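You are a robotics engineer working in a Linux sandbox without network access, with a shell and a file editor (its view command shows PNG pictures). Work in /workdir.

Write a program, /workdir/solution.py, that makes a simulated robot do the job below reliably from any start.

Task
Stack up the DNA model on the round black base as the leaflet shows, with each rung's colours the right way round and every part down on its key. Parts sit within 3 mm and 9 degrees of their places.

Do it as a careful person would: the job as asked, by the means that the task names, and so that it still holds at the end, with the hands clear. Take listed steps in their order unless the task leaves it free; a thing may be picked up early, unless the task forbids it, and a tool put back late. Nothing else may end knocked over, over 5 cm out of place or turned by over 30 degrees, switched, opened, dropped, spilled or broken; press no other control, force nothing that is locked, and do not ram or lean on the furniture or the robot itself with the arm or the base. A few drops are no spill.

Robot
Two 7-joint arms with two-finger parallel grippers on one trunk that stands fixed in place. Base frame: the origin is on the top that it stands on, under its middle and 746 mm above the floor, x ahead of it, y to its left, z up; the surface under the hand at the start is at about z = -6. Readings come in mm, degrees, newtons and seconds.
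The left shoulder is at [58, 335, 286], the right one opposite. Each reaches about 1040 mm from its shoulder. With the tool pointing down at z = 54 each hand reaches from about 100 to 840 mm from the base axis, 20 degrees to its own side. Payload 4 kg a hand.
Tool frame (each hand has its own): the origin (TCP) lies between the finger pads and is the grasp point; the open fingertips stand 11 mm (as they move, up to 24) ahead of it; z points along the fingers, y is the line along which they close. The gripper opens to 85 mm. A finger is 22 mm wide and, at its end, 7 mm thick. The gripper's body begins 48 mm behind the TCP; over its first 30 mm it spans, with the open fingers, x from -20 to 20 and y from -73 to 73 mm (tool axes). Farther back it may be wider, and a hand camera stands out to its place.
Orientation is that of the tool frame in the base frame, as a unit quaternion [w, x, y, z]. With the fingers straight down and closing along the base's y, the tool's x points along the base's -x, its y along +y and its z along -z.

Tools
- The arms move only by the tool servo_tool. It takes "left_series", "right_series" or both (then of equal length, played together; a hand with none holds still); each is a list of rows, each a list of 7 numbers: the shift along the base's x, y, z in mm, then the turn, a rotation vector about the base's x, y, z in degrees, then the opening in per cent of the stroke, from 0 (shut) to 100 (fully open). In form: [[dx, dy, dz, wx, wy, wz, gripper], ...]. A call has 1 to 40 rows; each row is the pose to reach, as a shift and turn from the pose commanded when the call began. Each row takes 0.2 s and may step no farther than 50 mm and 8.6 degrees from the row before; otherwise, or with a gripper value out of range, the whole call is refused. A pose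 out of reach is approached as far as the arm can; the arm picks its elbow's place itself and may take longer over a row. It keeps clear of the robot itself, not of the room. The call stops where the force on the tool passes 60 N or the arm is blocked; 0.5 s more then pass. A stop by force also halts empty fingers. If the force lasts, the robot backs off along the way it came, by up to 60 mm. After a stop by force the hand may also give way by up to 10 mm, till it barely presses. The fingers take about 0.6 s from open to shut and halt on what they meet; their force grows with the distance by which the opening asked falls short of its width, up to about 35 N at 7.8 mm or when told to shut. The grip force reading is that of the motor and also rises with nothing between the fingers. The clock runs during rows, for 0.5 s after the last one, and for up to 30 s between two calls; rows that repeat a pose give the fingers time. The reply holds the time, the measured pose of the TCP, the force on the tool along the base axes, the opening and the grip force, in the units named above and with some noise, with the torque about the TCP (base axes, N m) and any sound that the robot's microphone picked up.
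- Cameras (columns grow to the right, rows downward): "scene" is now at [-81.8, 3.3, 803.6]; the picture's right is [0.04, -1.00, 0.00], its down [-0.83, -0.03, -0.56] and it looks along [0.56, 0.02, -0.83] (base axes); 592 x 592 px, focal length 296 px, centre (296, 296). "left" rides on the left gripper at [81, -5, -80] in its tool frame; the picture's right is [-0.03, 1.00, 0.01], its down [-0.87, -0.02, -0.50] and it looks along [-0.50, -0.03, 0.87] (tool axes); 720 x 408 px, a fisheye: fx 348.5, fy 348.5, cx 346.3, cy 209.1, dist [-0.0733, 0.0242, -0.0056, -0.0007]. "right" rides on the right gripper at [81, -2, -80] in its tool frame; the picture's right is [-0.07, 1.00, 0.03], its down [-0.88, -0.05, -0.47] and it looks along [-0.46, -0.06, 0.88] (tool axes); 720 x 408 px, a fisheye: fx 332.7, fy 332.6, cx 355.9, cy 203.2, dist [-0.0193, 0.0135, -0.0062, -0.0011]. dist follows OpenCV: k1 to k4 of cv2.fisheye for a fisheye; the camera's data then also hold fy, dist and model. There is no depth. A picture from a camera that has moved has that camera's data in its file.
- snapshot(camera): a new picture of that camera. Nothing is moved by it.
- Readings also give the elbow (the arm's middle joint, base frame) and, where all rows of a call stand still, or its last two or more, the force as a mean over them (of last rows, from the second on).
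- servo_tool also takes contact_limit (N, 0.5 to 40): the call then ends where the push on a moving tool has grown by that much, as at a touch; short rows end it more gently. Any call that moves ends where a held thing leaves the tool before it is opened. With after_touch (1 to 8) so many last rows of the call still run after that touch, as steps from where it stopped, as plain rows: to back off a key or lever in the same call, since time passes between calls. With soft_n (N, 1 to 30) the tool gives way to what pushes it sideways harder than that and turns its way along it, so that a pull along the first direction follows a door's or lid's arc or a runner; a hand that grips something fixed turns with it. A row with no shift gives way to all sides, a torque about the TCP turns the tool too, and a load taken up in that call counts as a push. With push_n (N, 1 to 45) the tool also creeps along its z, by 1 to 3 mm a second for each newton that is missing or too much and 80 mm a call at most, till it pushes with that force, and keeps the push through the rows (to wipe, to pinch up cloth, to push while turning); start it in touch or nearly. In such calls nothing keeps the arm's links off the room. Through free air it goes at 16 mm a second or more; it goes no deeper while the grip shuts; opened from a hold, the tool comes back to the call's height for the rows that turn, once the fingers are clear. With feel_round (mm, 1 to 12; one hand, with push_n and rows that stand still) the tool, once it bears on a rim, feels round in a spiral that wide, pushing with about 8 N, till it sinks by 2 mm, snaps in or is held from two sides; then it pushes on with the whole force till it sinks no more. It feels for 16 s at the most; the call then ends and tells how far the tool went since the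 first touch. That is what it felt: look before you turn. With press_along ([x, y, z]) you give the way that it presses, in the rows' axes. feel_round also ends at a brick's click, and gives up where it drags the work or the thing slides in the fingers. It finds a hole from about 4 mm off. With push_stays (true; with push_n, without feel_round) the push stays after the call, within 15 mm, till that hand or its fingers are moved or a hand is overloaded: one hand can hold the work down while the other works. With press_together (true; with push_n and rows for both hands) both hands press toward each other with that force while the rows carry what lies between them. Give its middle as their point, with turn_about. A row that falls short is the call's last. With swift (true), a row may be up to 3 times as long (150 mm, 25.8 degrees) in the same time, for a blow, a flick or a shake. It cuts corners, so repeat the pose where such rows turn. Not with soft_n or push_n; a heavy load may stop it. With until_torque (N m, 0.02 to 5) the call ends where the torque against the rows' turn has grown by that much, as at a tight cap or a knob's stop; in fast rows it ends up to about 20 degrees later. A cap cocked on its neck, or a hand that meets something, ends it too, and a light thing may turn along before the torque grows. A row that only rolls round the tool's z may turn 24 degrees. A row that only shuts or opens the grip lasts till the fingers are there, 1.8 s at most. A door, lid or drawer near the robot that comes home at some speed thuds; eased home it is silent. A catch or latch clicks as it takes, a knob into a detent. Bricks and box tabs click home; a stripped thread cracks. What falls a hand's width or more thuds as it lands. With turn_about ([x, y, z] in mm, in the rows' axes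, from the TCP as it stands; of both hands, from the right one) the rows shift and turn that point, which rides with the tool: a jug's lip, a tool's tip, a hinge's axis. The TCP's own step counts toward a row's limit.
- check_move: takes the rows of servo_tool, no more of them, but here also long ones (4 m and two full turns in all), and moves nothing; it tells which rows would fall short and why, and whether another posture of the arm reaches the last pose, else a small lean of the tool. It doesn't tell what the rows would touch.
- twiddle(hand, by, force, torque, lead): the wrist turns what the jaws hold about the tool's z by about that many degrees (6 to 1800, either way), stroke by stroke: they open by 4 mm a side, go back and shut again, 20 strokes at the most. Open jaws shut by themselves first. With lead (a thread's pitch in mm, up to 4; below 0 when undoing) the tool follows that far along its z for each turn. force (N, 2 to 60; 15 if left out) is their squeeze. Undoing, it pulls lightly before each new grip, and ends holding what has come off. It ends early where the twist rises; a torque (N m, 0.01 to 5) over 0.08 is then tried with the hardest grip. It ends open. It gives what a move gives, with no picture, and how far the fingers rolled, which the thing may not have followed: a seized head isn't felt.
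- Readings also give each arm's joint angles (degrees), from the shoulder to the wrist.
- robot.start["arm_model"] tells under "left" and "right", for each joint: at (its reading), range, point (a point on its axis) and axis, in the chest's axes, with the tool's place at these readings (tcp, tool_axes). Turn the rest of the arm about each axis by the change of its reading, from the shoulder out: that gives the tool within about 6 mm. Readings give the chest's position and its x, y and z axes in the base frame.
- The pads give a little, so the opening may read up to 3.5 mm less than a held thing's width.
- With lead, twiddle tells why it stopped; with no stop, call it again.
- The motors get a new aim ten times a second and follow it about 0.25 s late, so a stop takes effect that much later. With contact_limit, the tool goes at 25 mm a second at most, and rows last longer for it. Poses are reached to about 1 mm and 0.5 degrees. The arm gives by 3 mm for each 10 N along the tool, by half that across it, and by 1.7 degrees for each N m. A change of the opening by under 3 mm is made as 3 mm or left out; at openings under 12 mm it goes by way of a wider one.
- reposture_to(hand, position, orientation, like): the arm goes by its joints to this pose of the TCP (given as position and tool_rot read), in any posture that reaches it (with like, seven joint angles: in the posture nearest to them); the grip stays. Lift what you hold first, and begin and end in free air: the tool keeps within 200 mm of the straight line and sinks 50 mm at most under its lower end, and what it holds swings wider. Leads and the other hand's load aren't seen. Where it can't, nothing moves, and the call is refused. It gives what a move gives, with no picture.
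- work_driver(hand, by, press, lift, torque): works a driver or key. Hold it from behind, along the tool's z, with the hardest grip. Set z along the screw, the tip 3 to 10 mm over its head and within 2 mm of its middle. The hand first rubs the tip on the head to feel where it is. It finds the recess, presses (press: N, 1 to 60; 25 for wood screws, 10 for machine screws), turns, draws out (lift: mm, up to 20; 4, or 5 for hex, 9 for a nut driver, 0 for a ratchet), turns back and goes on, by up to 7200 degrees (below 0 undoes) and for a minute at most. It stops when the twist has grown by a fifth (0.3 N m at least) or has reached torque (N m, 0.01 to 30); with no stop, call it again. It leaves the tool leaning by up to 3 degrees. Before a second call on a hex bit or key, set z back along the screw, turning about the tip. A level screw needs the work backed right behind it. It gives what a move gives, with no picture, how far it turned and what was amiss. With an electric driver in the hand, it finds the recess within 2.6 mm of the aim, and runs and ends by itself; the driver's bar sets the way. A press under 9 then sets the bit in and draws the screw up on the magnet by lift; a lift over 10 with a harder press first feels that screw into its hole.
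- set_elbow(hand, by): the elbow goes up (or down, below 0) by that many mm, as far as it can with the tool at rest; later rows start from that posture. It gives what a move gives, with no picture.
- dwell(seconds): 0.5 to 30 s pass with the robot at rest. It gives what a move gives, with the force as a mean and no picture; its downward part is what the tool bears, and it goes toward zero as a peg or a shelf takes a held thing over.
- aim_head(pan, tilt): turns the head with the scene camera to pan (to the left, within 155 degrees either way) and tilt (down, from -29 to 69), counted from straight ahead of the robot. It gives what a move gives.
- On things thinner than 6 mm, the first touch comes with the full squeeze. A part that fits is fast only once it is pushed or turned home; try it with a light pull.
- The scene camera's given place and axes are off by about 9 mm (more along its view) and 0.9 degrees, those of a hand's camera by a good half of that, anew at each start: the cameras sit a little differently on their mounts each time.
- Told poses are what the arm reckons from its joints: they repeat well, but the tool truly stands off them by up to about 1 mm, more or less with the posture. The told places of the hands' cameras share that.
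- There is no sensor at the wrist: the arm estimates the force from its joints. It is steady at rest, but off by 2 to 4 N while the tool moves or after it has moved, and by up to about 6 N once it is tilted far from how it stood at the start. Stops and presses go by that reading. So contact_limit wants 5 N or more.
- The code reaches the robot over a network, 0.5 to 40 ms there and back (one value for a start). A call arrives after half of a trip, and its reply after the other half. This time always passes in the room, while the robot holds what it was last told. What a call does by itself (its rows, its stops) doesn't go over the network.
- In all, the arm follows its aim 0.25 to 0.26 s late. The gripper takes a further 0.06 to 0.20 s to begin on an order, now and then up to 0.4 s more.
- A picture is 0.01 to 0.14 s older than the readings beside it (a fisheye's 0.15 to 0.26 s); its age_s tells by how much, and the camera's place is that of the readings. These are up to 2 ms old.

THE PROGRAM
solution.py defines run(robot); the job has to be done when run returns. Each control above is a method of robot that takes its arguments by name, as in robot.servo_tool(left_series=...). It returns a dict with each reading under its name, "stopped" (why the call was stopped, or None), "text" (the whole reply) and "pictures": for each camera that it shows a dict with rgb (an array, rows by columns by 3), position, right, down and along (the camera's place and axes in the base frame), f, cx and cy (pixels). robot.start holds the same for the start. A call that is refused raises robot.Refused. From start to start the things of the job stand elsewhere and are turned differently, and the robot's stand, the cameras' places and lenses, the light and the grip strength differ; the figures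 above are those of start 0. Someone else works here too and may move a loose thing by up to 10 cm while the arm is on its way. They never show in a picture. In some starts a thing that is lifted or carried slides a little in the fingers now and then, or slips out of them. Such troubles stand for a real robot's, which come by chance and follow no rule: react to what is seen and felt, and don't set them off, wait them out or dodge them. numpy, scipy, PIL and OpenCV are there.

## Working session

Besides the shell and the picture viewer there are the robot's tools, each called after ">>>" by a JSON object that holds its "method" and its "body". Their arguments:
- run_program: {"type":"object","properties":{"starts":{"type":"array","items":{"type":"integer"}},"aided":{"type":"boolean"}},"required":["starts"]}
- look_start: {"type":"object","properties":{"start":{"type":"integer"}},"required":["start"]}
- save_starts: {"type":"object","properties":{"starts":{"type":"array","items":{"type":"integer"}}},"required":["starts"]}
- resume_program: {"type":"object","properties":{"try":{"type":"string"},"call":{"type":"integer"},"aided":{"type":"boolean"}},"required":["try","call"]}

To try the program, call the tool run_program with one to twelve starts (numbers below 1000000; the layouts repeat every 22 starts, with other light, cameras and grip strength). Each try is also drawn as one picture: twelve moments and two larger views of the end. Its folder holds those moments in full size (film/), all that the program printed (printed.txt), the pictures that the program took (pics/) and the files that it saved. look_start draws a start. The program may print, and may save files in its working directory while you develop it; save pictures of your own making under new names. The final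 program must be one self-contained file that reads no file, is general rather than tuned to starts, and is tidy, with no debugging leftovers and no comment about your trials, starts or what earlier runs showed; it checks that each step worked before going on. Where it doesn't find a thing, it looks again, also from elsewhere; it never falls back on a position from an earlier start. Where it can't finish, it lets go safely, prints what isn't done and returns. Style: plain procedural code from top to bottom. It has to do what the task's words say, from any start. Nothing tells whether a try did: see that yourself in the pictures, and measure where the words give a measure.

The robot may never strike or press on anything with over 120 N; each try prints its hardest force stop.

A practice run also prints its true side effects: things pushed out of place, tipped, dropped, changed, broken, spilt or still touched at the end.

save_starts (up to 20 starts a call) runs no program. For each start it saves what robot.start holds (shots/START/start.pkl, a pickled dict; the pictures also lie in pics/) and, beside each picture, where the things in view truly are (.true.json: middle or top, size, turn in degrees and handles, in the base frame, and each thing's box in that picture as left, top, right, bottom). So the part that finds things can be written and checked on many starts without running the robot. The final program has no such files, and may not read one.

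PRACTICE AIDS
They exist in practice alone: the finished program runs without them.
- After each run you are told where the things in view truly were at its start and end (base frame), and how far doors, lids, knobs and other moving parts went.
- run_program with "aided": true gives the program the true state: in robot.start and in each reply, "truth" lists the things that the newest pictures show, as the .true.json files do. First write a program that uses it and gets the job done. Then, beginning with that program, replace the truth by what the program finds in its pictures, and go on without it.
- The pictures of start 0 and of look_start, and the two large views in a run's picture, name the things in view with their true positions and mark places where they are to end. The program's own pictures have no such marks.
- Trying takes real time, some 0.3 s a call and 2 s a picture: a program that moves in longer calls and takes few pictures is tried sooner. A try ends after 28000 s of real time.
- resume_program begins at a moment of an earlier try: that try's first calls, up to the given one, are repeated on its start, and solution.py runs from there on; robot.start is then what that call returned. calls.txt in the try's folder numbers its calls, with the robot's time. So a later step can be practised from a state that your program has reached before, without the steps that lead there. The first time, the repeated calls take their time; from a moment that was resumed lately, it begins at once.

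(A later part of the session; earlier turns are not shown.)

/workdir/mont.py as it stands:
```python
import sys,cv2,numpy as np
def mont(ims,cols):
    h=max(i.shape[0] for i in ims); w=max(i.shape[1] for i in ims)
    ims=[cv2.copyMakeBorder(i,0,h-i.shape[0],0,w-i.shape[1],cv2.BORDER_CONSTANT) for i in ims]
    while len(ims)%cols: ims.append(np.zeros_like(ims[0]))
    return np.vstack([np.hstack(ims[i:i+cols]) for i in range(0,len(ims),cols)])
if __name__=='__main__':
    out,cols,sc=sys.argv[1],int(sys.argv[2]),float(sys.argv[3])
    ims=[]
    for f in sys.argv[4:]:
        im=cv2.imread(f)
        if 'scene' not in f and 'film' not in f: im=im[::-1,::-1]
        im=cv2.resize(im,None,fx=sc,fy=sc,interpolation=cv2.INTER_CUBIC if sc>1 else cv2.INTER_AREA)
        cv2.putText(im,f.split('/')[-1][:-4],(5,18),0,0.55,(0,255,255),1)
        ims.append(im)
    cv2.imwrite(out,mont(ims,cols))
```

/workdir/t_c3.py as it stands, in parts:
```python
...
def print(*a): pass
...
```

View /workdir/v/ends.png

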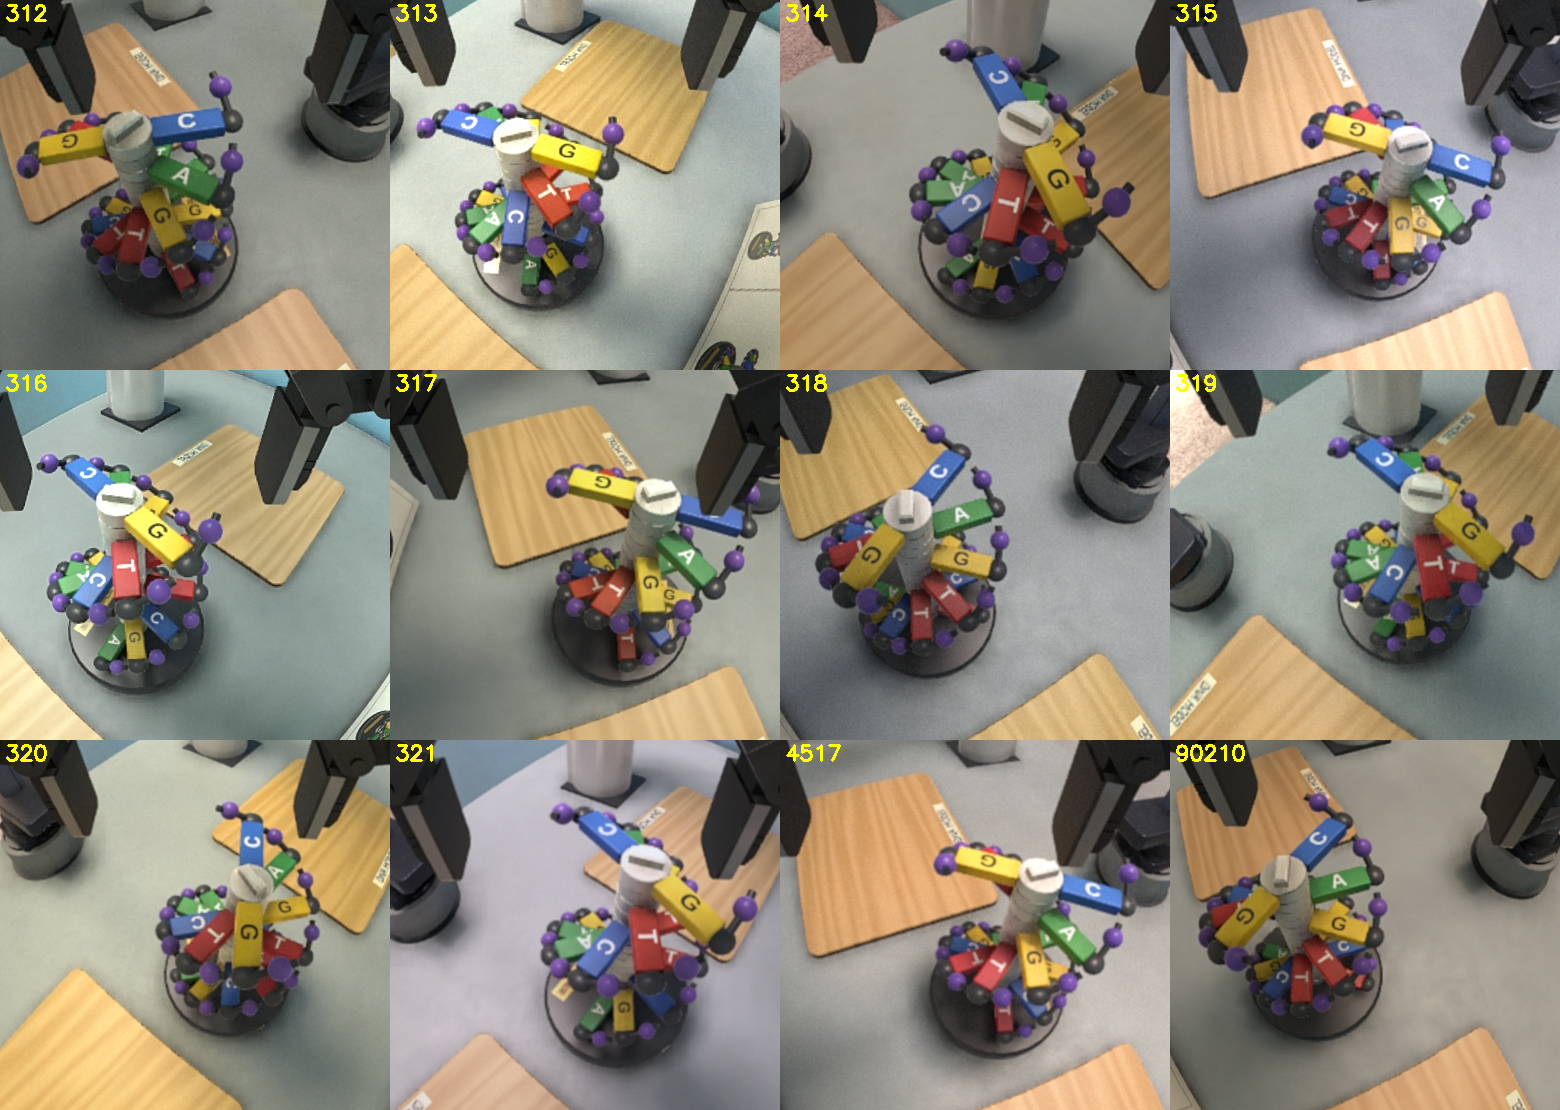

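View /workdir/v/setbacks2.png

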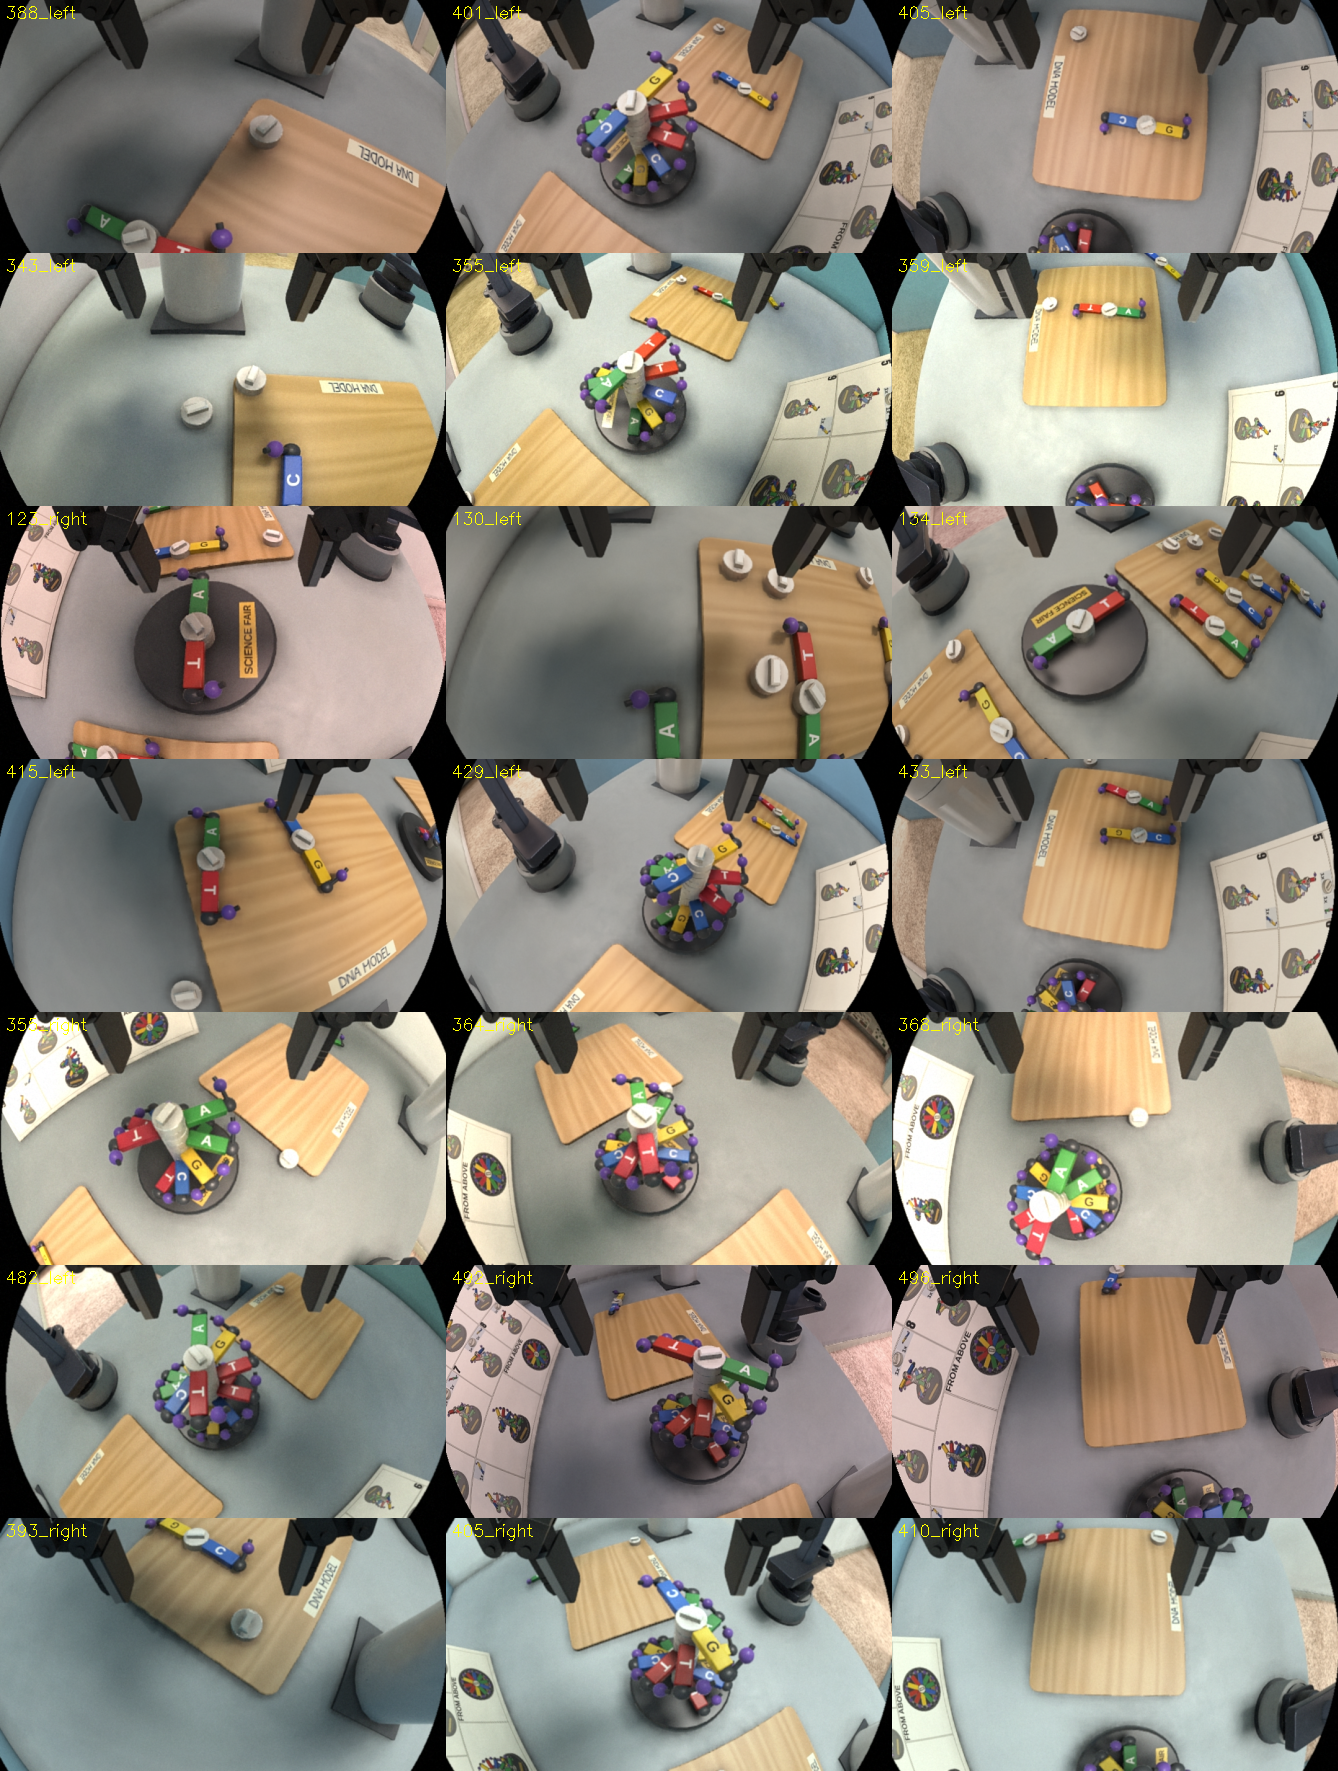

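```bash
cd /workdir && cmp solution.py solution_final_021.py && python3 - <<'EOF'
import re,glob
for d in ["021_start300","021_start307","021_start311","022_start312","022_start313","022_start316","022_start321"]:
    calls=[l.split() for l in open(f"runs/{d}/calls.txt")]
    code="".join({"servo_tool":"m","snapshot":"S","check_move":"c","reposture_to":"R","set_elbow":"e","aim_head":"h"}[c[3]] for c in calls)
    m=list(re.finditer(r"(?:[mR]{1,5}S){7,}",code))[1]
    k=code.rfind("c",0,m.start())
    print(d," ".join(f"{calls[i][0]}{code[i]}({float(calls[i][1])-float(calls[i-1][1]):.1f})" for i in range(k,k+11)))
EOF
cat > solution.py <<'EOF'
def run(robot):
    print("stopped:", robot.start.get("stopped"))
    print({k: v for k, v in robot.start.items() if k.endswith(("position", "_force", "width", "elbow", "angles"))})
    print(robot.start["text"][:500])
EOF
```

```text
021_start300 195c(0.4) 196m(1.6) 197m(1.8) 198m(1.1) 199m(3.3) 200S(0.0) 201m(1.4) 202S(0.0) 203m(2.7) 204S(0.0) 205m(2.1)
021_start307 159c(0.0) 160m(1.5) 161m(2.2) 162m(1.3) 163m(1.3) 164m(1.5) 165m(4.8) 166S(0.1) 167m(1.5) 168S(0.1) 169m(3.2)
021_start311 284c(0.7) 285m(1.5) 286m(2.4) 287m(1.1) 288m(1.5) 289m(1.7) 290m(1.9) 291m(1.7) 292m(3.0) 293S(0.0) 294m(1.5)
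022_start312 346c(0.3) 347m(2.1) 348m(2.5) 349m(1.3) 350m(1.6) 351m(1.7) 352m(2.1) 353m(1.7) 354m(3.2) 355S(0.1) 356m(1.3)
022_start313 304c(0.3) 305m(1.6) 306m(2.1) 307m(1.1) 308m(1.3) 309m(1.9) 310m(1.7) 311m(3.1) 312S(0.1) 313m(1.3) 314S(0.0)
022_start316 317c(0.3) 318m(5.2) 319S(0.0) 320m(1.6) 321m(1.8) 322m(1.5) 323m(3.6) 324S(0.0) 325m(1.5) 326S(0.1) 327m(2.6)
022_start321 353c(0.3) 354m(1.5) 355m(2.3) 356m(1.4) 357m(1.5) 358m(4.8) 359m(2.0) 360m(1.7) 361m(3.1) 362S(0.0) 363m(1.6)
```

>>> {"method": "resume_program", "body": {"try": "021_start300", "call": 197}}

```text
start 300: the program ran to its end; ended at 313 s after 0 calls; force stops 0; side effects: the hand isn't clear of double helix rung; picture: runs/023_start300/film.png
truly, at the start (base frame, mm): green and red rung middle [302.0, 346.0, 14.0], turned -5.0 degrees; helix spacer middle [127.0, -15.0, 3.0], turned 52.0 degrees; yellow and blue rung middle [274.0, -86.0, 14.0], turned 176.0 degrees; helix spacer middle [196.0, -65.0, 11.0], turned -108.0 degrees; yellow and blue rung middle [282.0, 217.0, 14.0], turned -2.0 degrees; helix spacer middle [171.0, -152.0, 11.0], turned -82.0 degrees; green and red rung middle [287.0, 280.0, 14.0], turned 158.0 degrees; helix spacer middle [155.0, -244.0, 8.0], turned -95.0 degrees; green and red rung middle [278.0, -139.0, 14.0], turned 179.0 degrees; helix spacer middle [224.0, 418.0, 11.0], turned 50.0 degrees; yellow and blue rung middle [256.0, -220.0, 14.0], turned -170.0 degrees; helix spacer middle [184.0, 338.0, 11.0], turned -149.0 degrees; green and red rung middle [292.0, -22.0, 14.0], turned -24.0 degrees; helix spacer middle [205.0, 288.0, 11.0], turned -78.0 degrees; yellow and blue rung middle [343.0, 449.0, 10.0], turned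 39.0 degrees; helix leaflet middle [587.0, 113.0, 127.0], turned -87.0 degrees
truly, at the end (base frame, mm): green and red rung middle [302.0, 346.0, 14.0], turned -5.0 degrees; helix spacer middle [127.0, -15.0, 3.0], turned 52.0 degrees; yellow and blue rung middle [274.0, -86.0, 14.0], turned 176.0 degrees; helix spacer middle [237.0, 94.0, 42.0], turned -60.0 degrees; yellow and blue rung middle [237.0, 94.0, 54.0], turned -60.0 degrees; helix spacer middle [236.0, 94.0, 62.0], turned 156.0 degrees; green and red rung middle [287.0, 280.0, 14.0], turned 158.0 degrees; helix spacer middle [155.0, -244.0, 8.0], turned -95.0 degrees; green and red rung middle [278.0, -139.0, 14.0], turned 179.0 degrees; helix spacer middle [224.0, 418.0, 11.0], turned 50.0 degrees; yellow and blue rung middle [258.0, -189.0, 14.0], turned -170.0 degrees; helix spacer middle [184.0, 338.0, 11.0], turned -149.0 degrees; green and red rung middle [237.0, 94.0, 35.0], turned -96.0 degrees; helix spacer middle [205.0, 288.0, 11.0], turned -78.0 degrees; yellow and blue rung middle [343.0, 449.0, 10.0], turned 39.0 degrees; right helix board middle [236.0, -121.0, -1.0], turned -99.0 degrees
stopped: stopped in row 7 (left hand): the force on the tool changed by as much as was asked; the commanded pose now lies on the row's line, as far along as the tool got
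{'left_position': [256.1, -219.6, 40.8], 'left_force': [-1.0, -1.8, -0.1], 'left_grip_width': 34.3, 'left_grip_force': 0.1, 'left_joint angles': [81.2, 53.6, 21.3, 75.4, -20.9, 54.9, -65.4], 'left_elbow': [118.0, -4.9, 532.9], 'right_position': [558.2, -335.0, 535.5], 'right_force': [2.2, -0.3, -0.1], 'right_grip_width': 84.8, 'right_grip_force': 0.0, 'right_joint angles': [-10.1, 10.9, -12.8, 57.5, 3.2, 86.9, -1.6], 'right_elbow': [135.9, -348.9, 699.1], 'chest position': [-0.2, 0.2, 285.9]}
time_s: 313.0
left_position: [256.1, -219.6, 40.8]
left_tool_rot: [-0.001, 0.996, 0.084, 0.0]
left_force: [-1.0, -1.8, -0.1]
left_moment: [0.29, -0.18, -0.12]
left_grip_width: 34.3
left_grip_force: 0.1
left_joint angles: [81.2, 53.6, 21.3, 75.4, -20.9, 54.9, -65.4]
left_elbow: [118.0, -4.9, 532.9]
right_position: [558.2, -335.0, 535.5]
right_tool_rot: [0.0, 0.976, -0.002, 0.216]
right_force: [2.2, -0.3, -0.1]
right_moment: [0.0, 0.46, -0.06]
right_grip_width: 84.8
right_grip_force: 0.0
right_joi
```

>>> {"method": "resume_program", "body": {"try": "021_start307", "call": 162}}

```text
start 307: the program ran to its end; ended at 260 s after 0 calls; force stops 0; side effects: the hand isn't clear of double helix rung; picture: runs/024_start307/film.png
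truly, at the start (base frame, mm): green and red rung middle [276.0, 367.0, 17.0], turned 7.0 degrees; helix spacer middle [183.0, -33.0, 15.0], turned -174.0 degrees; yellow and blue rung middle [275.0, -21.0, 17.0], turned -164.0 degrees; helix spacer middle [188.0, -93.0, 15.0], turned -112.0 degrees; yellow and blue rung middle [286.0, 247.0, 17.0], turned -174.0 degrees; helix spacer middle [185.0, -165.0, 15.0], turned 3.0 degrees; green and red rung middle [302.0, 319.0, 17.0], turned 6.0 degrees; helix spacer middle [196.0, -216.0, 15.0], turned 106.0 degrees; green and red rung middle [372.0, -241.0, 13.0], turned 167.0 degrees; helix spacer middle [162.0, 433.0, 15.0], turned -160.0 degrees; yellow and blue rung middle [311.0, 426.0, 17.0], turned 5.0 degrees; helix spacer middle [194.0, 382.0, 15.0], turned 45.0 degrees; green and red rung middle [279.0, -106.0, 17.0], turned 9.0 degrees; helix spacer middle [173.0, 304.0, 15.0], turned -175.0 degrees; yellow and blue rung middle [271.0, -160.0, 17.0], turned 12.0 degrees; helix base middle [220.0, 97.0, 16.0], turned -72.0 degrees
truly, at the end (base frame, mm): green and red rung middle [276.0, 367.0, 17.0], turned 7.0 degrees; helix spacer middle [220.0, 97.0, 47.0], turned 145.0 degrees; yellow and blue rung middle [220.0, 97.0, 59.0], turned -35.0 degrees; helix spacer middle [188.0, -93.0, 15.0], turned -112.0 degrees; yellow and blue rung middle [286.0, 247.0, 17.0], turned -174.0 degrees; helix spacer middle [231.0, -100.0, 15.0], turned 12.0 degrees; green and red rung middle [302.0, 319.0, 17.0], turned 6.0 degrees; helix spacer middle [196.0, -216.0, 15.0], turned 106.0 degrees; green and red rung middle [372.0, -241.0, 13.0], turned 167.0 degrees; helix spacer middle [162.0, 433.0, 15.0], turned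 -160.0 degrees; yellow and blue rung middle [311.0, 426.0, 17.0], turned 5.0 degrees; helix spacer middle [194.0, 382.0, 15.0], turned 45.0 degrees; green and red rung middle [220.0, 97.0, 39.0], turned -72.0 degrees; helix spacer middle [173.0, 304.0, 15.0], turned -175.0 degrees; yellow and blue rung middle [271.0, -160.0, 17.0], turned 12.0 degrees; right helix board middle [245.0, -122.0, 2.0], turned -87.0 degrees
stopped: None
{'left_position': [185.5, -165.8, 32.6], 'left_force': [0.3, -0.6, 0.5], 'left_grip_width': 0.0, 'left_grip_force': 54.1, 'left_joint angles': [47.5, 59.0, -51.9, 91.0, 53.1, 57.6, 60.8], 'left_elbow': [308.1, 70.9, 507.1], 'right_position': [558.3, -332.5, 536.1], 'right_force': [0.6, 0.6, 1.9], 'right_grip_width': 85.2, 'right_grip_force': 0.1, 'right_joint angles': [-10.3, 10.9, -13.4, 57.6, 3.2, 86.8, -1.4], 'right_elbow': [136.0, -349.0, 699.0], 'chest position': [0.2, -0.2, 285.7]}
time_s: 259.7
left_position: [185.5, -165.8, 32.6]
left_tool_rot: [0.001, -0.024, 1.0, 0.001]
left_force: [0.3, -0.6, 0.5]
left_mean force: [0.31, -0.44, 0.46]
left_moment: [-0.05, 0.01, -0.09]
left_grip_width: 0.0
left_grip_force: 54.1
left_joint angles: [47.5, 59.0, -51.9, 91.0, 53.1, 57.6, 60.8]
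left_elbow: [308.1, 70.9, 507.1]
right_position: [558.3, -332.5, 536.1]
right_tool_rot: [-0.002, 0.976, 0.003, 0.216]
right_force: [0.6, 0.6, 1.9]
right_mean force: [0.55, 0.6, 1.84]
right_moment: [-0
```

>>> {"method": "resume_program", "body": {"try": "021_start311", "call": 289}}

```text
start 311: the program ran to its end; ended at 445 s after 0 calls; force stops 0; side effects: none; picture: runs/025_start311/film.png
truly, at the start (base frame, mm): green and red rung middle [309.0, -109.0, 16.0], turned -177.0 degrees; helix spacer middle [215.0, 10.0, 14.0], turned -10.0 degrees; yellow and blue rung middle [278.0, 267.0, 16.0], turned -12.0 degrees; helix spacer middle [204.0, -69.0, 14.0], turned -150.0 degrees; yellow and blue rung middle [319.0, -42.0, 16.0], turned 10.0 degrees; helix spacer middle [210.0, -180.0, 14.0], turned -60.0 degrees; green and red rung middle [290.0, 321.0, 16.0], turned -5.0 degrees; helix spacer middle [257.0, -237.0, 6.0], turned 79.0 degrees; green and red rung middle [352.0, -246.0, 8.0], turned 178.0 degrees; helix spacer middle [386.0, 274.0, 6.0], turned 161.0 degrees; yellow and blue rung middle [275.0, 396.0, 16.0], turned 151.0 degrees; helix spacer middle [184.0, 502.0, 6.0], turned 14.0 degrees; green and red rung middle [312.0, 17.0, 16.0], turned -178.0 degrees; helix spacer middle [205.0, 319.0, 14.0], turned 125.0 degrees; yellow and blue rung middle [388.0, 464.0, 13.0], turned -179.0 degrees; helix leaflet middle [570.0, 183.0, 130.0], turned -87.0 degrees
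truly, at the end (base frame, mm): green and red rung middle [237.0, 137.0, 97.0], turned 172.0 degrees; helix spacer middle [237.0, 137.0, 45.0], turned 99.0 degrees; yellow and blue rung middle [236.0, 137.0, 58.0], turned -81.0 degrees; helix spacer middle [236.0, 137.0, 65.0], turned -45.0 degrees; yellow and blue rung middle [237.0, 137.0, 77.0], turned 135.0 degrees; green and red rung middle [290.0, 321.0, 16.0], turned -5.0 degrees; helix spacer middle [237.0, 137.0, 105.0], turned 28.0 degrees; green and red rung middle [335.0, -187.0, 16.0], turned -177.0 degrees; helix spacer middle [386.0, 274.0, 6.0], turned 161.0 degrees; yellow and blue rung middle [275.0, 396.0, 16.0], turned 151.0 degrees; helix spacer middle [184.0, 502.0, 6.0], turned 14.0 degrees; green and red rung middle [237.0, 137.0, 38.0], turned -117.0 degrees; helix spacer middle [205.0, 319.0, 14.0], turned 125.0 degrees; yellow and blue rung middle [388.0, 464.0, 13.0], turned -179.0 degrees; right helix board middle [266.0, -89.0, 2.0], turned -87.0 degrees; helix base middle [237.0, 137.0, 16.0], turned -117.0 degrees
stopped: stopped in row 6 (left hand): the held thing left the tool; the commanded pose is now the measured one
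{'left_position': [321.2, -136.1, 70.3], 'left_force': [0.7, -0.8, -1.5], 'left_grip_width': 0.0, 'left_grip_force': 47.3, 'left_joint angles': [59.8, 44.6, -1.5, 86.3, 1.7, 48.7, -68.6], 'left_elbow': [213.0, 78.0, 586.1], 'right_position': [558.0, -292.2, 535.7], 'right_force': [-0.5, 0.5, 1.8], 'right_grip_width': 85.3, 'right_grip_force': 0.1, 'right_joint angles': [18.6, 10.4, 20.5, 58.3, -6.2, 87.0, 4.9], 'right_elbow': [136.0, -310.1, 698.9], 'chest position': [0.1, 0.1, 285.9]}
time_s: 445.0
left_position: [321.2, -136.1, 70.3]
left_tool_rot: [0.002, 0.998, 0.058, 0.003]
left_force: [0.7, -0.8, -1.5]
left_moment: [0.08, 0.03, -0.08]
left_grip_width: 0.0
left_grip_force: 47.3
left_joint angles: [59.8, 44.6, -1.5, 86.3, 1.7, 48.7, -68.6]
left_elbow: [213.0, 78.0, 586.1]
right_position: [558.0, -292.2, 535.7]
right_tool_rot: [-0.01, 0.975, 0.045, 0.216]
right_force: [-0.5, 0.5, 1.8]
right_moment: [-0.23, 0.12, -0.38]
right_grip_width: 85.3
right_grip_force: 0.1
right_join
```

>>> {"method": "resume_program", "body": {"try": "022_start312", "call": 351}}

```text
start 312: the program ran to its end; ended at 525 s after 0 calls; force stops 0; side effects: none; picture: runs/026_start312/film.png
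truly, at the start (base frame, mm): green and red rung middle [306.0, 265.0, 15.0], turned -10.0 degrees; helix spacer middle [183.0, -118.0, 13.0], turned 100.0 degrees; yellow and blue rung middle [311.0, -236.0, 15.0], turned -167.0 degrees; helix spacer middle [194.0, -163.0, 13.0], turned 107.0 degrees; yellow and blue rung middle [304.0, -92.0, 15.0], turned 11.0 degrees; helix spacer middle [191.0, -214.0, 13.0], turned -126.0 degrees; green and red rung middle [313.0, 162.0, 15.0], turned -6.0 degrees; helix spacer middle [190.0, -313.0, 13.0], turned -13.0 degrees; green and red rung middle [301.0, -340.0, 13.0], turned -72.0 degrees; helix spacer middle [200.0, 331.0, 13.0], turned -32.0 degrees; yellow and blue rung middle [294.0, -180.0, 15.0], turned 177.0 degrees; helix spacer middle [222.0, 264.0, 13.0], turned -155.0 degrees; green and red rung middle [303.0, 366.0, 15.0], turned -17.0 degrees; helix spacer middle [222.0, 224.0, 13.0], turned -88.0 degrees; yellow and blue rung middle [307.0, 208.0, 15.0], turned -5.0 degrees; helix leaflet middle [566.0, 110.0, 130.0], turned -97.0 degrees
truly, at the end (base frame, mm): green and red rung middle [250.0, 29.0, 37.0], turned -92.0 degrees; yellow and blue rung middle [251.0, 29.0, 76.0], turned 159.0 degrees; yellow and blue rung middle [251.0, 29.0, 56.0], turned -57.0 degrees; green and red rung middle [250.0, 29.0, 95.0], turned -166.0 degrees; helix spacer middle [205.0, -224.0, 13.0], turned -26.0 degrees; green and red rung middle [301.0, -340.0, 13.0], turned -72.0 degrees; helix spacer middle [200.0, 331.0, 13.0], turned -32.0 degrees; yellow and blue rung middle [250.0, 30.0, 134.0], turned 87.0 degrees; helix spacer middle [250.0, 30.0, 103.0], turned -130.0 degrees; green and red rung middle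 [250.0, 30.0, 115.0], turned -130.0 degrees; helix spacer middle [250.0, 29.0, 83.0], turned -165.0 degrees; yellow and blue rung middle [307.0, 208.0, 15.0], turned -5.0 degrees; right helix board middle [259.0, -197.0, 1.0], turned -87.0 degrees; helix base middle [250.0, 29.0, 15.0], turned -93.0 degrees; left helix board middle [278.0, 251.0, 1.0], turned -89.0 degrees; helix leaflet middle [566.0, 110.0, 130.0], turned -97.0 degrees
stopped: stopped in row 7 (left hand): the held thing left the tool; the commanded pose is now the measured one
{'left_position': [215.7, -174.9, 68.5], 'left_force': [-0.2, -0.7, 0.2], 'left_grip_width': 0.0, 'left_grip_force': 57.0, 'left_joint angles': [60.0, 46.0, -10.7, 86.4, -4.5, 49.5, -77.4], 'left_elbow': [216.2, 70.8, 579.0], 'right_position': [557.4, -335.4, 536.1], 'right_force': [0.3, 0.8, -1.1], 'right_grip_width': 85.2, 'right_grip_force': 0.0, 'right_joint angles': [-29.5, 13.9, -42.3, 56.7, 13.2, 87.8, -7.2], 'right_elbow': [140.7, -384.2, 695.0], 'chest position': [0.3, 0.1, 285.9]}
time_s: 525.4
left_position: [215.7, -174.9, 68.5]
left_tool_rot: [0.017, 0.989, 0.111, -0.095]
left_force: [-0.2, -0.7, 0.2]
left_moment: [0.17, -0.13, 0.05]
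left_grip_width: 0.0
left_grip_force: 57.0
left_joint angles: [60.0, 46.0, -10.7, 86.4, -4.5, 49.5, -77.4]
left_elbow: [216.2, 70.8, 579.0]
right_position: [557.4, -335.4, 536.1]
right_tool_rot: [-0.002, 0.976, 0.002, 0.216]
right_force: [0.3, 0.8, -1.1]
right_moment: [-0.09, 0.06, 0.03]
right_grip_width: 85.2
right_grip_force: 0.0
right_j
```

>>> {"method": "resume_program", "body": {"try": "022_start313", "call": 308}}

```text
start 313: the program ran to its end; ended at 464 s after 0 calls; force stops 0; side effects: the hand isn't clear of double helix spacer; picture: runs/027_start313/film.png
truly, at the start (base frame, mm): green and red rung middle [257.0, 298.0, 11.0], turned -1.0 degrees; helix spacer middle [158.0, -58.0, 2.0], turned -98.0 degrees; yellow and blue rung middle [287.0, 202.0, 11.0], turned -4.0 degrees; helix spacer middle [224.0, -206.0, 9.0], turned 177.0 degrees; yellow and blue rung middle [302.0, -217.0, 11.0], turned 176.0 degrees; helix spacer middle [210.0, -325.0, 2.0], turned -68.0 degrees; green and red rung middle [318.0, -107.0, 11.0], turned -179.0 degrees; helix spacer middle [185.0, -284.0, 9.0], turned 156.0 degrees; green and red rung middle [310.0, -163.0, 11.0], turned 167.0 degrees; helix spacer middle [164.0, 303.0, 9.0], turned 132.0 degrees; yellow and blue rung middle [292.0, -265.0, 11.0], turned -6.0 degrees; helix spacer middle [386.0, 324.0, 2.0], turned -71.0 degrees; green and red rung middle [291.0, 251.0, 11.0], turned -179.0 degrees; helix spacer middle [184.0, 241.0, 9.0], turned -62.0 degrees; yellow and blue rung middle [338.0, 421.0, 4.0], turned -45.0 degrees; helix leaflet middle [560.0, -5.0, 127.0], turned -87.0 degrees
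truly, at the end (base frame, mm): green and red rung middle [257.0, 298.0, 11.0], turned -1.0 degrees; helix spacer middle [288.0, 22.0, 76.0], turned -128.0 degrees; yellow and blue rung middle [287.0, 22.0, 50.0], turned -19.0 degrees; yellow and blue rung middle [288.0, 22.0, 69.0], turned -164.0 degrees; helix spacer middle [210.0, -325.0, 2.0], turned -68.0 degrees; green and red rung middle [287.0, 22.0, 32.0], turned -56.0 degrees; helix spacer middle [177.0, -284.0, 9.0], turned 165.0 degrees; green and red rung middle [288.0, 22.0, 88.0], turned -128.0 degrees; helix spacer middle [164.0, 303.0, 9.0], turned 132.0 degrees; yellow and blue rung middle [292.0, -265.0, 11.0], turned -6.0 degrees; helix spacer middle [288.0, 22.0, 58.0], turned -164.0 degrees; green and red rung middle [287.0, 23.0, 106.0], turned -92.0 degrees; helix spacer middle [288.0, 23.0, 95.0], turned 88.0 degrees; yellow and blue rung middle [338.0, 421.0, 4.0], turned -45.0 degrees; right helix board middle [276.0, -181.0, -2.0], turned -91.0 degrees; helix base middle [287.0, 22.0, 11.0], turned -56.0 degrees
stopped: stopped in row 5 (left hand): the held thing left the tool; the commanded pose is now the measured one
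{'left_position': [188.3, -284.7, 48.5], 'left_force': [0.4, 0.9, 0.2], 'left_grip_width': 0.0, 'left_grip_force': 24.0, 'left_joint angles': [67.4, 62.4, -14.0, 53.8, 1.6, 69.4, -66.6], 'left_elbow': [208.1, -11.1, 481.9], 'right_position': [558.2, -335.1, 536.3], 'right_force': [-2.5, -4.8, -2.2], 'right_grip_width': 85.2, 'right_grip_force': 0.0, 'right_joint angles': [-0.2, 10.6, 1.2, 57.4, -1.0, 87.3, 1.3], 'right_elbow': [137.0, -336.0, 699.1], 'chest position': [-0.1, 0.2, 285.7]}
time_s: 463.9
left_position: [188.3, -284.7, 48.5]
left_tool_rot: [-0.007, 0.992, -0.075, -0.103]
left_force: [0.4, 0.9, 0.2]
left_mean force: [0.26, 0.82, 0.02]
left_moment: [-0.09, -0.09, -0.14]
left_grip_width: 0.0
left_grip_force: 24.0
left_joint angles: [67.4, 62.4, -14.0, 53.8, 1.6, 69.4, -66.6]
left_elbow: [208.1, -11.1, 481.9]
right_position: [558.2, -335.1, 536.3]
right_tool_rot: [-0.001, 0.977, 0.001, 0.214]
right_force: [-2.5, -4.8, -2.2]
right_mean force: [-2.55, -4.81, -2.14]
right_
```

>>> {"method": "resume_program", "body": {"try": "022_start316", "call": 320}}

```text
start 316: the program ran to its end; ended at 469 s after 0 calls; force stops 0; side effects: none; picture: runs/028_start316/film.png
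truly, at the start (base frame, mm): green and red rung middle [367.0, -205.0, 11.0], turned -1.0 degrees; helix spacer middle [249.0, -60.0, 6.0], turned 178.0 degrees; yellow and blue rung middle [375.0, 354.0, 11.0], turned -10.0 degrees; helix spacer middle [230.0, 318.0, 9.0], turned -150.0 degrees; yellow and blue rung middle [375.0, -139.0, 11.0], turned 170.0 degrees; helix spacer middle [269.0, 238.0, 9.0], turned -26.0 degrees; green and red rung middle [332.0, -280.0, 11.0], turned 0.0 degrees; helix spacer middle [459.0, -147.0, 1.0], turned -141.0 degrees; green and red rung middle [346.0, -330.0, 7.0], turned -140.0 degrees; helix spacer middle [245.0, -95.0, 9.0], turned 93.0 degrees; yellow and blue rung middle [356.0, 310.0, 11.0], turned -10.0 degrees; helix spacer middle [468.0, 203.0, 1.0], turned -103.0 degrees; green and red rung middle [367.0, 253.0, 11.0], turned -19.0 degrees; helix spacer middle [248.0, -273.0, 9.0], turned -64.0 degrees; yellow and blue rung middle [454.0, 415.0, 4.0], turned 12.0 degrees; left helix board middle [316.0, -181.0, -3.0], turned -90.0 degrees
truly, at the end (base frame, mm): green and red rung middle [338.0, 32.0, 33.0], turned -79.0 degrees; helix spacer middle [249.0, -60.0, 6.0], turned 178.0 degrees; yellow and blue rung middle [375.0, 354.0, 11.0], turned -10.0 degrees; helix spacer middle [230.0, 318.0, 9.0], turned -150.0 degrees; yellow and blue rung middle [339.0, 32.0, 72.0], turned 173.0 degrees; helix spacer middle [339.0, 33.0, 118.0], turned 103.0 degrees; green and red rung middle [339.0, 33.0, 111.0], turned -114.0 degrees; helix spacer middle [339.0, 33.0, 99.0], turned -114.0 degrees; green and red rung middle [348.0, -339.0, 4.0], turned -155.0 degrees; helix spacer middle [338.0, 32.0, 40.0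], turned 137.0 degrees; yellow and blue rung middle [356.0, 310.0, 11.0], turned -10.0 degrees; helix spacer middle [339.0, 32.0, 79.0], turned -150.0 degrees; green and red rung middle [339.0, 32.0, 91.0], turned -150.0 degrees; helix spacer middle [339.0, 32.0, 60.0], turned 173.0 degrees; yellow and blue rung middle [339.0, 32.0, 52.0], turned -43.0 degrees; right helix board middle [316.0, 282.0, -3.0], turned -92.0 degrees
stopped: None
{'left_position': [558.1, 335.1, 536.5], 'left_force': [-0.5, -1.3, -0.6], 'left_grip_width': 84.9, 'left_grip_force': 0.1, 'left_joint angles': [-2.6, 10.1, -2.1, 58.3, -0.1, 86.3, 0.5], 'left_elbow': [132.8, 339.0, 700.2], 'right_position': [361.0, 333.9, 80.9], 'right_force': [-0.3, -1.3, 0.8], 'right_grip_width': 85.1, 'right_grip_force': 0.0, 'right_joint angles': [65.7, 80.9, 9.0, 1.7, -8.8, 97.1, -76.1], 'right_elbow': [235.9, 46.9, 351.1], 'chest position': [0.0, 0.0, 285.9]}
time_s: 468.7
left_position: [558.1, 335.1, 536.5]
left_tool_rot: [0.001, 0.976, 0.001, 0.22]
left_force: [-0.5, -1.3, -0.6]
left_moment: [0.23, -0.26, 0.06]
left_grip_width: 84.9
left_grip_force: 0.1
left_joint angles: [-2.6, 10.1, -2.1, 58.3, -0.1, 86.3, 0.5]
left_elbow: [132.8, 339.0, 700.2]
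right_position: [361.0, 333.9, 80.9]
right_tool_rot: [-0.001, 0.996, -0.093, 0.002]
right_force: [-0.3, -1.3, 0.8]
right_moment: [0.2, -0.13, -0.06]
right_grip_width: 85.1
right_grip_force: 0.0
right_join
```

>>> {"method": "resume_program", "body": {"try": "022_start321", "call": 358}}

```text
start 321: the program ran to its end; ended at 535 s after 0 calls; force stops 0; side effects: none; picture: runs/029_start321/film.png
truly, at the start (base frame, mm): green and red rung middle [283.0, -243.0, 14.0], turned -8.0 degrees; helix spacer middle [181.0, -97.0, 12.0], turned 36.0 degrees; yellow and blue rung middle [309.0, -96.0, 14.0], turned -7.0 degrees; helix spacer middle [210.0, -160.0, 12.0], turned -160.0 degrees; yellow and blue rung middle [302.0, 294.0, 14.0], turned -12.0 degrees; helix spacer middle [192.0, -221.0, 12.0], turned -51.0 degrees; green and red rung middle [287.0, 166.0, 14.0], turned 164.0 degrees; helix spacer middle [162.0, -301.0, 12.0], turned -16.0 degrees; green and red rung middle [365.0, -331.0, 11.0], turned -9.0 degrees; helix spacer middle [219.0, 356.0, 12.0], turned 91.0 degrees; yellow and blue rung middle [295.0, 228.0, 14.0], turned -9.0 degrees; helix spacer middle [285.0, 365.0, 12.0], turned 84.0 degrees; green and red rung middle [291.0, -193.0, 14.0], turned -10.0 degrees; helix spacer middle [421.0, 186.0, 4.0], turned -27.0 degrees; yellow and blue rung middle [361.0, 373.0, 14.0], turned -127.0 degrees; helix leaflet middle [595.0, 34.0, 129.0], turned -79.0 degrees
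truly, at the end (base frame, mm): green and red rung middle [255.0, 29.0, 99.0], turned -165.0 degrees; helix spacer middle [255.0, 29.0, 45.0], turned 122.0 degrees; yellow and blue rung middle [255.0, 29.0, 58.0], turned -58.0 degrees; helix spacer middle [256.0, 29.0, 66.0], turned 158.0 degrees; yellow and blue rung middle [302.0, 294.0, 14.0], turned -12.0 degrees; helix spacer middle [255.0, 29.0, 107.0], turned 50.0 degrees; green and red rung middle [256.0, 29.0, 38.0], turned -94.0 degrees; helix spacer middle [162.0, -301.0, 12.0], turned -16.0 degrees; green and red rung middle [365.0, -331.0, 11.0], turned -9.0 degrees; helix spacer middle [291.0, 168.0, 14.0], turned 101.0 degrees; yellow and blue rung middle [255.0, 29.0, 140.0], turned 87.0 degrees; helix spacer middle [255.0, 29.0, 127.0], turned 87.0 degrees; green and red rung middle [255.0, 29.0, 119.0], turned -129.0 degrees; helix spacer middle [255.0, 29.0, 86.0], turned -165.0 degrees; yellow and blue rung middle [256.0, 29.0, 78.0], turned 159.0 degrees; helix base middle [256.0, 29.0, 15.0], turned -94.0 degrees
stopped: stopped in row 22 (right hand): the held thing left the tool; the commanded pose is now the measured one
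{'left_position': [557.8, 334.7, 536.0], 'left_force': [1.6, -0.6, 0.5], 'left_grip_width': 85.3, 'left_grip_force': 0.1, 'left_joint angles': [33.6, 12.0, 49.0, 59.0, -14.3, 88.2, 10.2], 'left_elbow': [141.2, 285.0, 695.9], 'right_position': [261.4, 91.3, 197.0], 'right_force': [-0.5, 1.1, -1.8], 'right_grip_width': 0.0, 'right_grip_force': 56.8, 'right_joint angles': [61.7, 28.3, -13.0, 92.1, 17.3, 62.1, -92.4], 'right_elbow': [159.1, -158.0, 656.9], 'chest position': [0.0, -0.1, 285.8]}
time_s: 535.3
left_position: [557.8, 334.7, 536.0]
left_tool_rot: [-0.002, 0.977, 0.0, 0.215]
left_force: [1.6, -0.6, 0.5]
left_moment: [0.23, 0.19, 0.38]
left_grip_width: 85.3
left_grip_force: 0.1
left_joint angles: [33.6, 12.0, 49.0, 59.0, -14.3, 88.2, 10.2]
left_elbow: [141.2, 285.0, 695.9]
right_position: [261.4, 91.3, 197.0]
right_tool_rot: [0.022, 0.992, -0.094, 0.077]
right_force: [-0.5, 1.1, -1.8]
right_moment: [-0.27, 0.01, -0.21]
right_grip_width: 0.0
right_grip_force: 56.8
right_joint
```

```bash
cd /workdir && cp solution_final_021.py solution.py && cmp solution.py runs/022_start312/solution.py && cmp solution.py runs/021_start300/solution.py && echo "restored: identical to the file that was run"
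grep -n "open(\|pickle\|truth\|DBG\|imwrite\|print(" solution.py; grep -n "#" solution.py | grep -v "# ------" | cut -c1-150
python3 - <<'EOF'
import re,glob,cv2,numpy as np
from mont import mont
ims=[]
for s in [312,313,314,315,316,317,318,319,320,321,4517,90210]:
    pics=sorted(glob.glob(f"runs/022_start{s}/pics/*.png"))[3:]
    hands=[p for p in pics if "scene" not in p]
    im=cv2.imread(hands[16])[::-1,::-1][:,90:630].copy(); cv2.putText(im,str(s),(5,20),0,0.7,(0,255,255),2); ims.append(im)
cv2.imwrite("v/leaflets.png",mont(ims,3))
calls=[l.split() for l in open("runs/022_start321/calls.txt")]
code="".join({"servo_tool":"m","snapshot":"S","check_move":"c","reposture_to":"R","set_elbow":"e","aim_head":"h"}[c[3]] for c in calls)
print(code[353:450])
pics=sorted(glob.glob("runs/022_start321/pics/*.png"))[3:]
k=code[:code.find("c",360)].count("S")
cv2.imwrite("v/s321.png",mont([cv2.imread(pics[k+i])[::-1,::-1] for i in (1,3)],2))
EOF
```

```text
restored: identical to the file that was run
1215:def in_the_open(job, view, point):
1227:            if in_the_open(job, view, apply(part["pose"], HUB_HEIGHT * UP))]
1235:        near = [view for view in views if in_sight(view, around).all() and in_the_open(job, view, middle)]
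1244:            if share > 0.76 and abs(hub[2] - foot - HUB_RADIUS * scale) < 4 and in_the_open(job, near[0], hub):
1945:        print(f"Not done: {problem}. The model has {job['level']} of its {2 * len(SHEET_ARMS) - 1} parts.")
1947:        print("The model is complete.")
21:# The kit at nominal size; its true scale is measured on the base.
30:# Hue, its spread and the least saturation of each colour.
34:# A rung is named after the colour of the arm along its x axis.
37:# The leaflet's print, measured from the middle of its foot: the pictured bases (middle, half
38:# axes, darkness), and in each step the new rung's two arms, the one that leads the helix first.
48:# The arms, and a hand as balls in its tool frame (x, y, z, radius), the fingertips first.
56:# A finger as boxes (least and greatest corner), measured from the inner edge of its tip.
59:# The robot's mast and the arms' feet (x, y, radius), and how far aside of the work a hand and an elbow may go.
62:# The part of the table that is searched: least and greatest x and y.
64:# How a part that has fallen over may come to rest: its yaw, pitch and roll against lying upright.
67:# How far each coordinate may be off in the fit of a part that lies flat, or that slides in the fingers.
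69:# Where to try for the key (toward the camera, to its side) with how much twist, and the twist's course.
72:# How often a level is attempted before the job is given up.
74:# How far a seated part may be eased toward its true place.
933:    # Away from the trunk and the walls, the arm has room to try once more.
1785:    # The keys have some play, which is taken up toward the true place so that it does not add up.
mmmmmmmmSmSmSmSmSmSmmSmSmSmRmScmSmScmmmmmmRmRRmmmmmmRRmmmmmcmSmScmmmmmSmSmmmmmmmSmScmSmScmmmmmmmm
```

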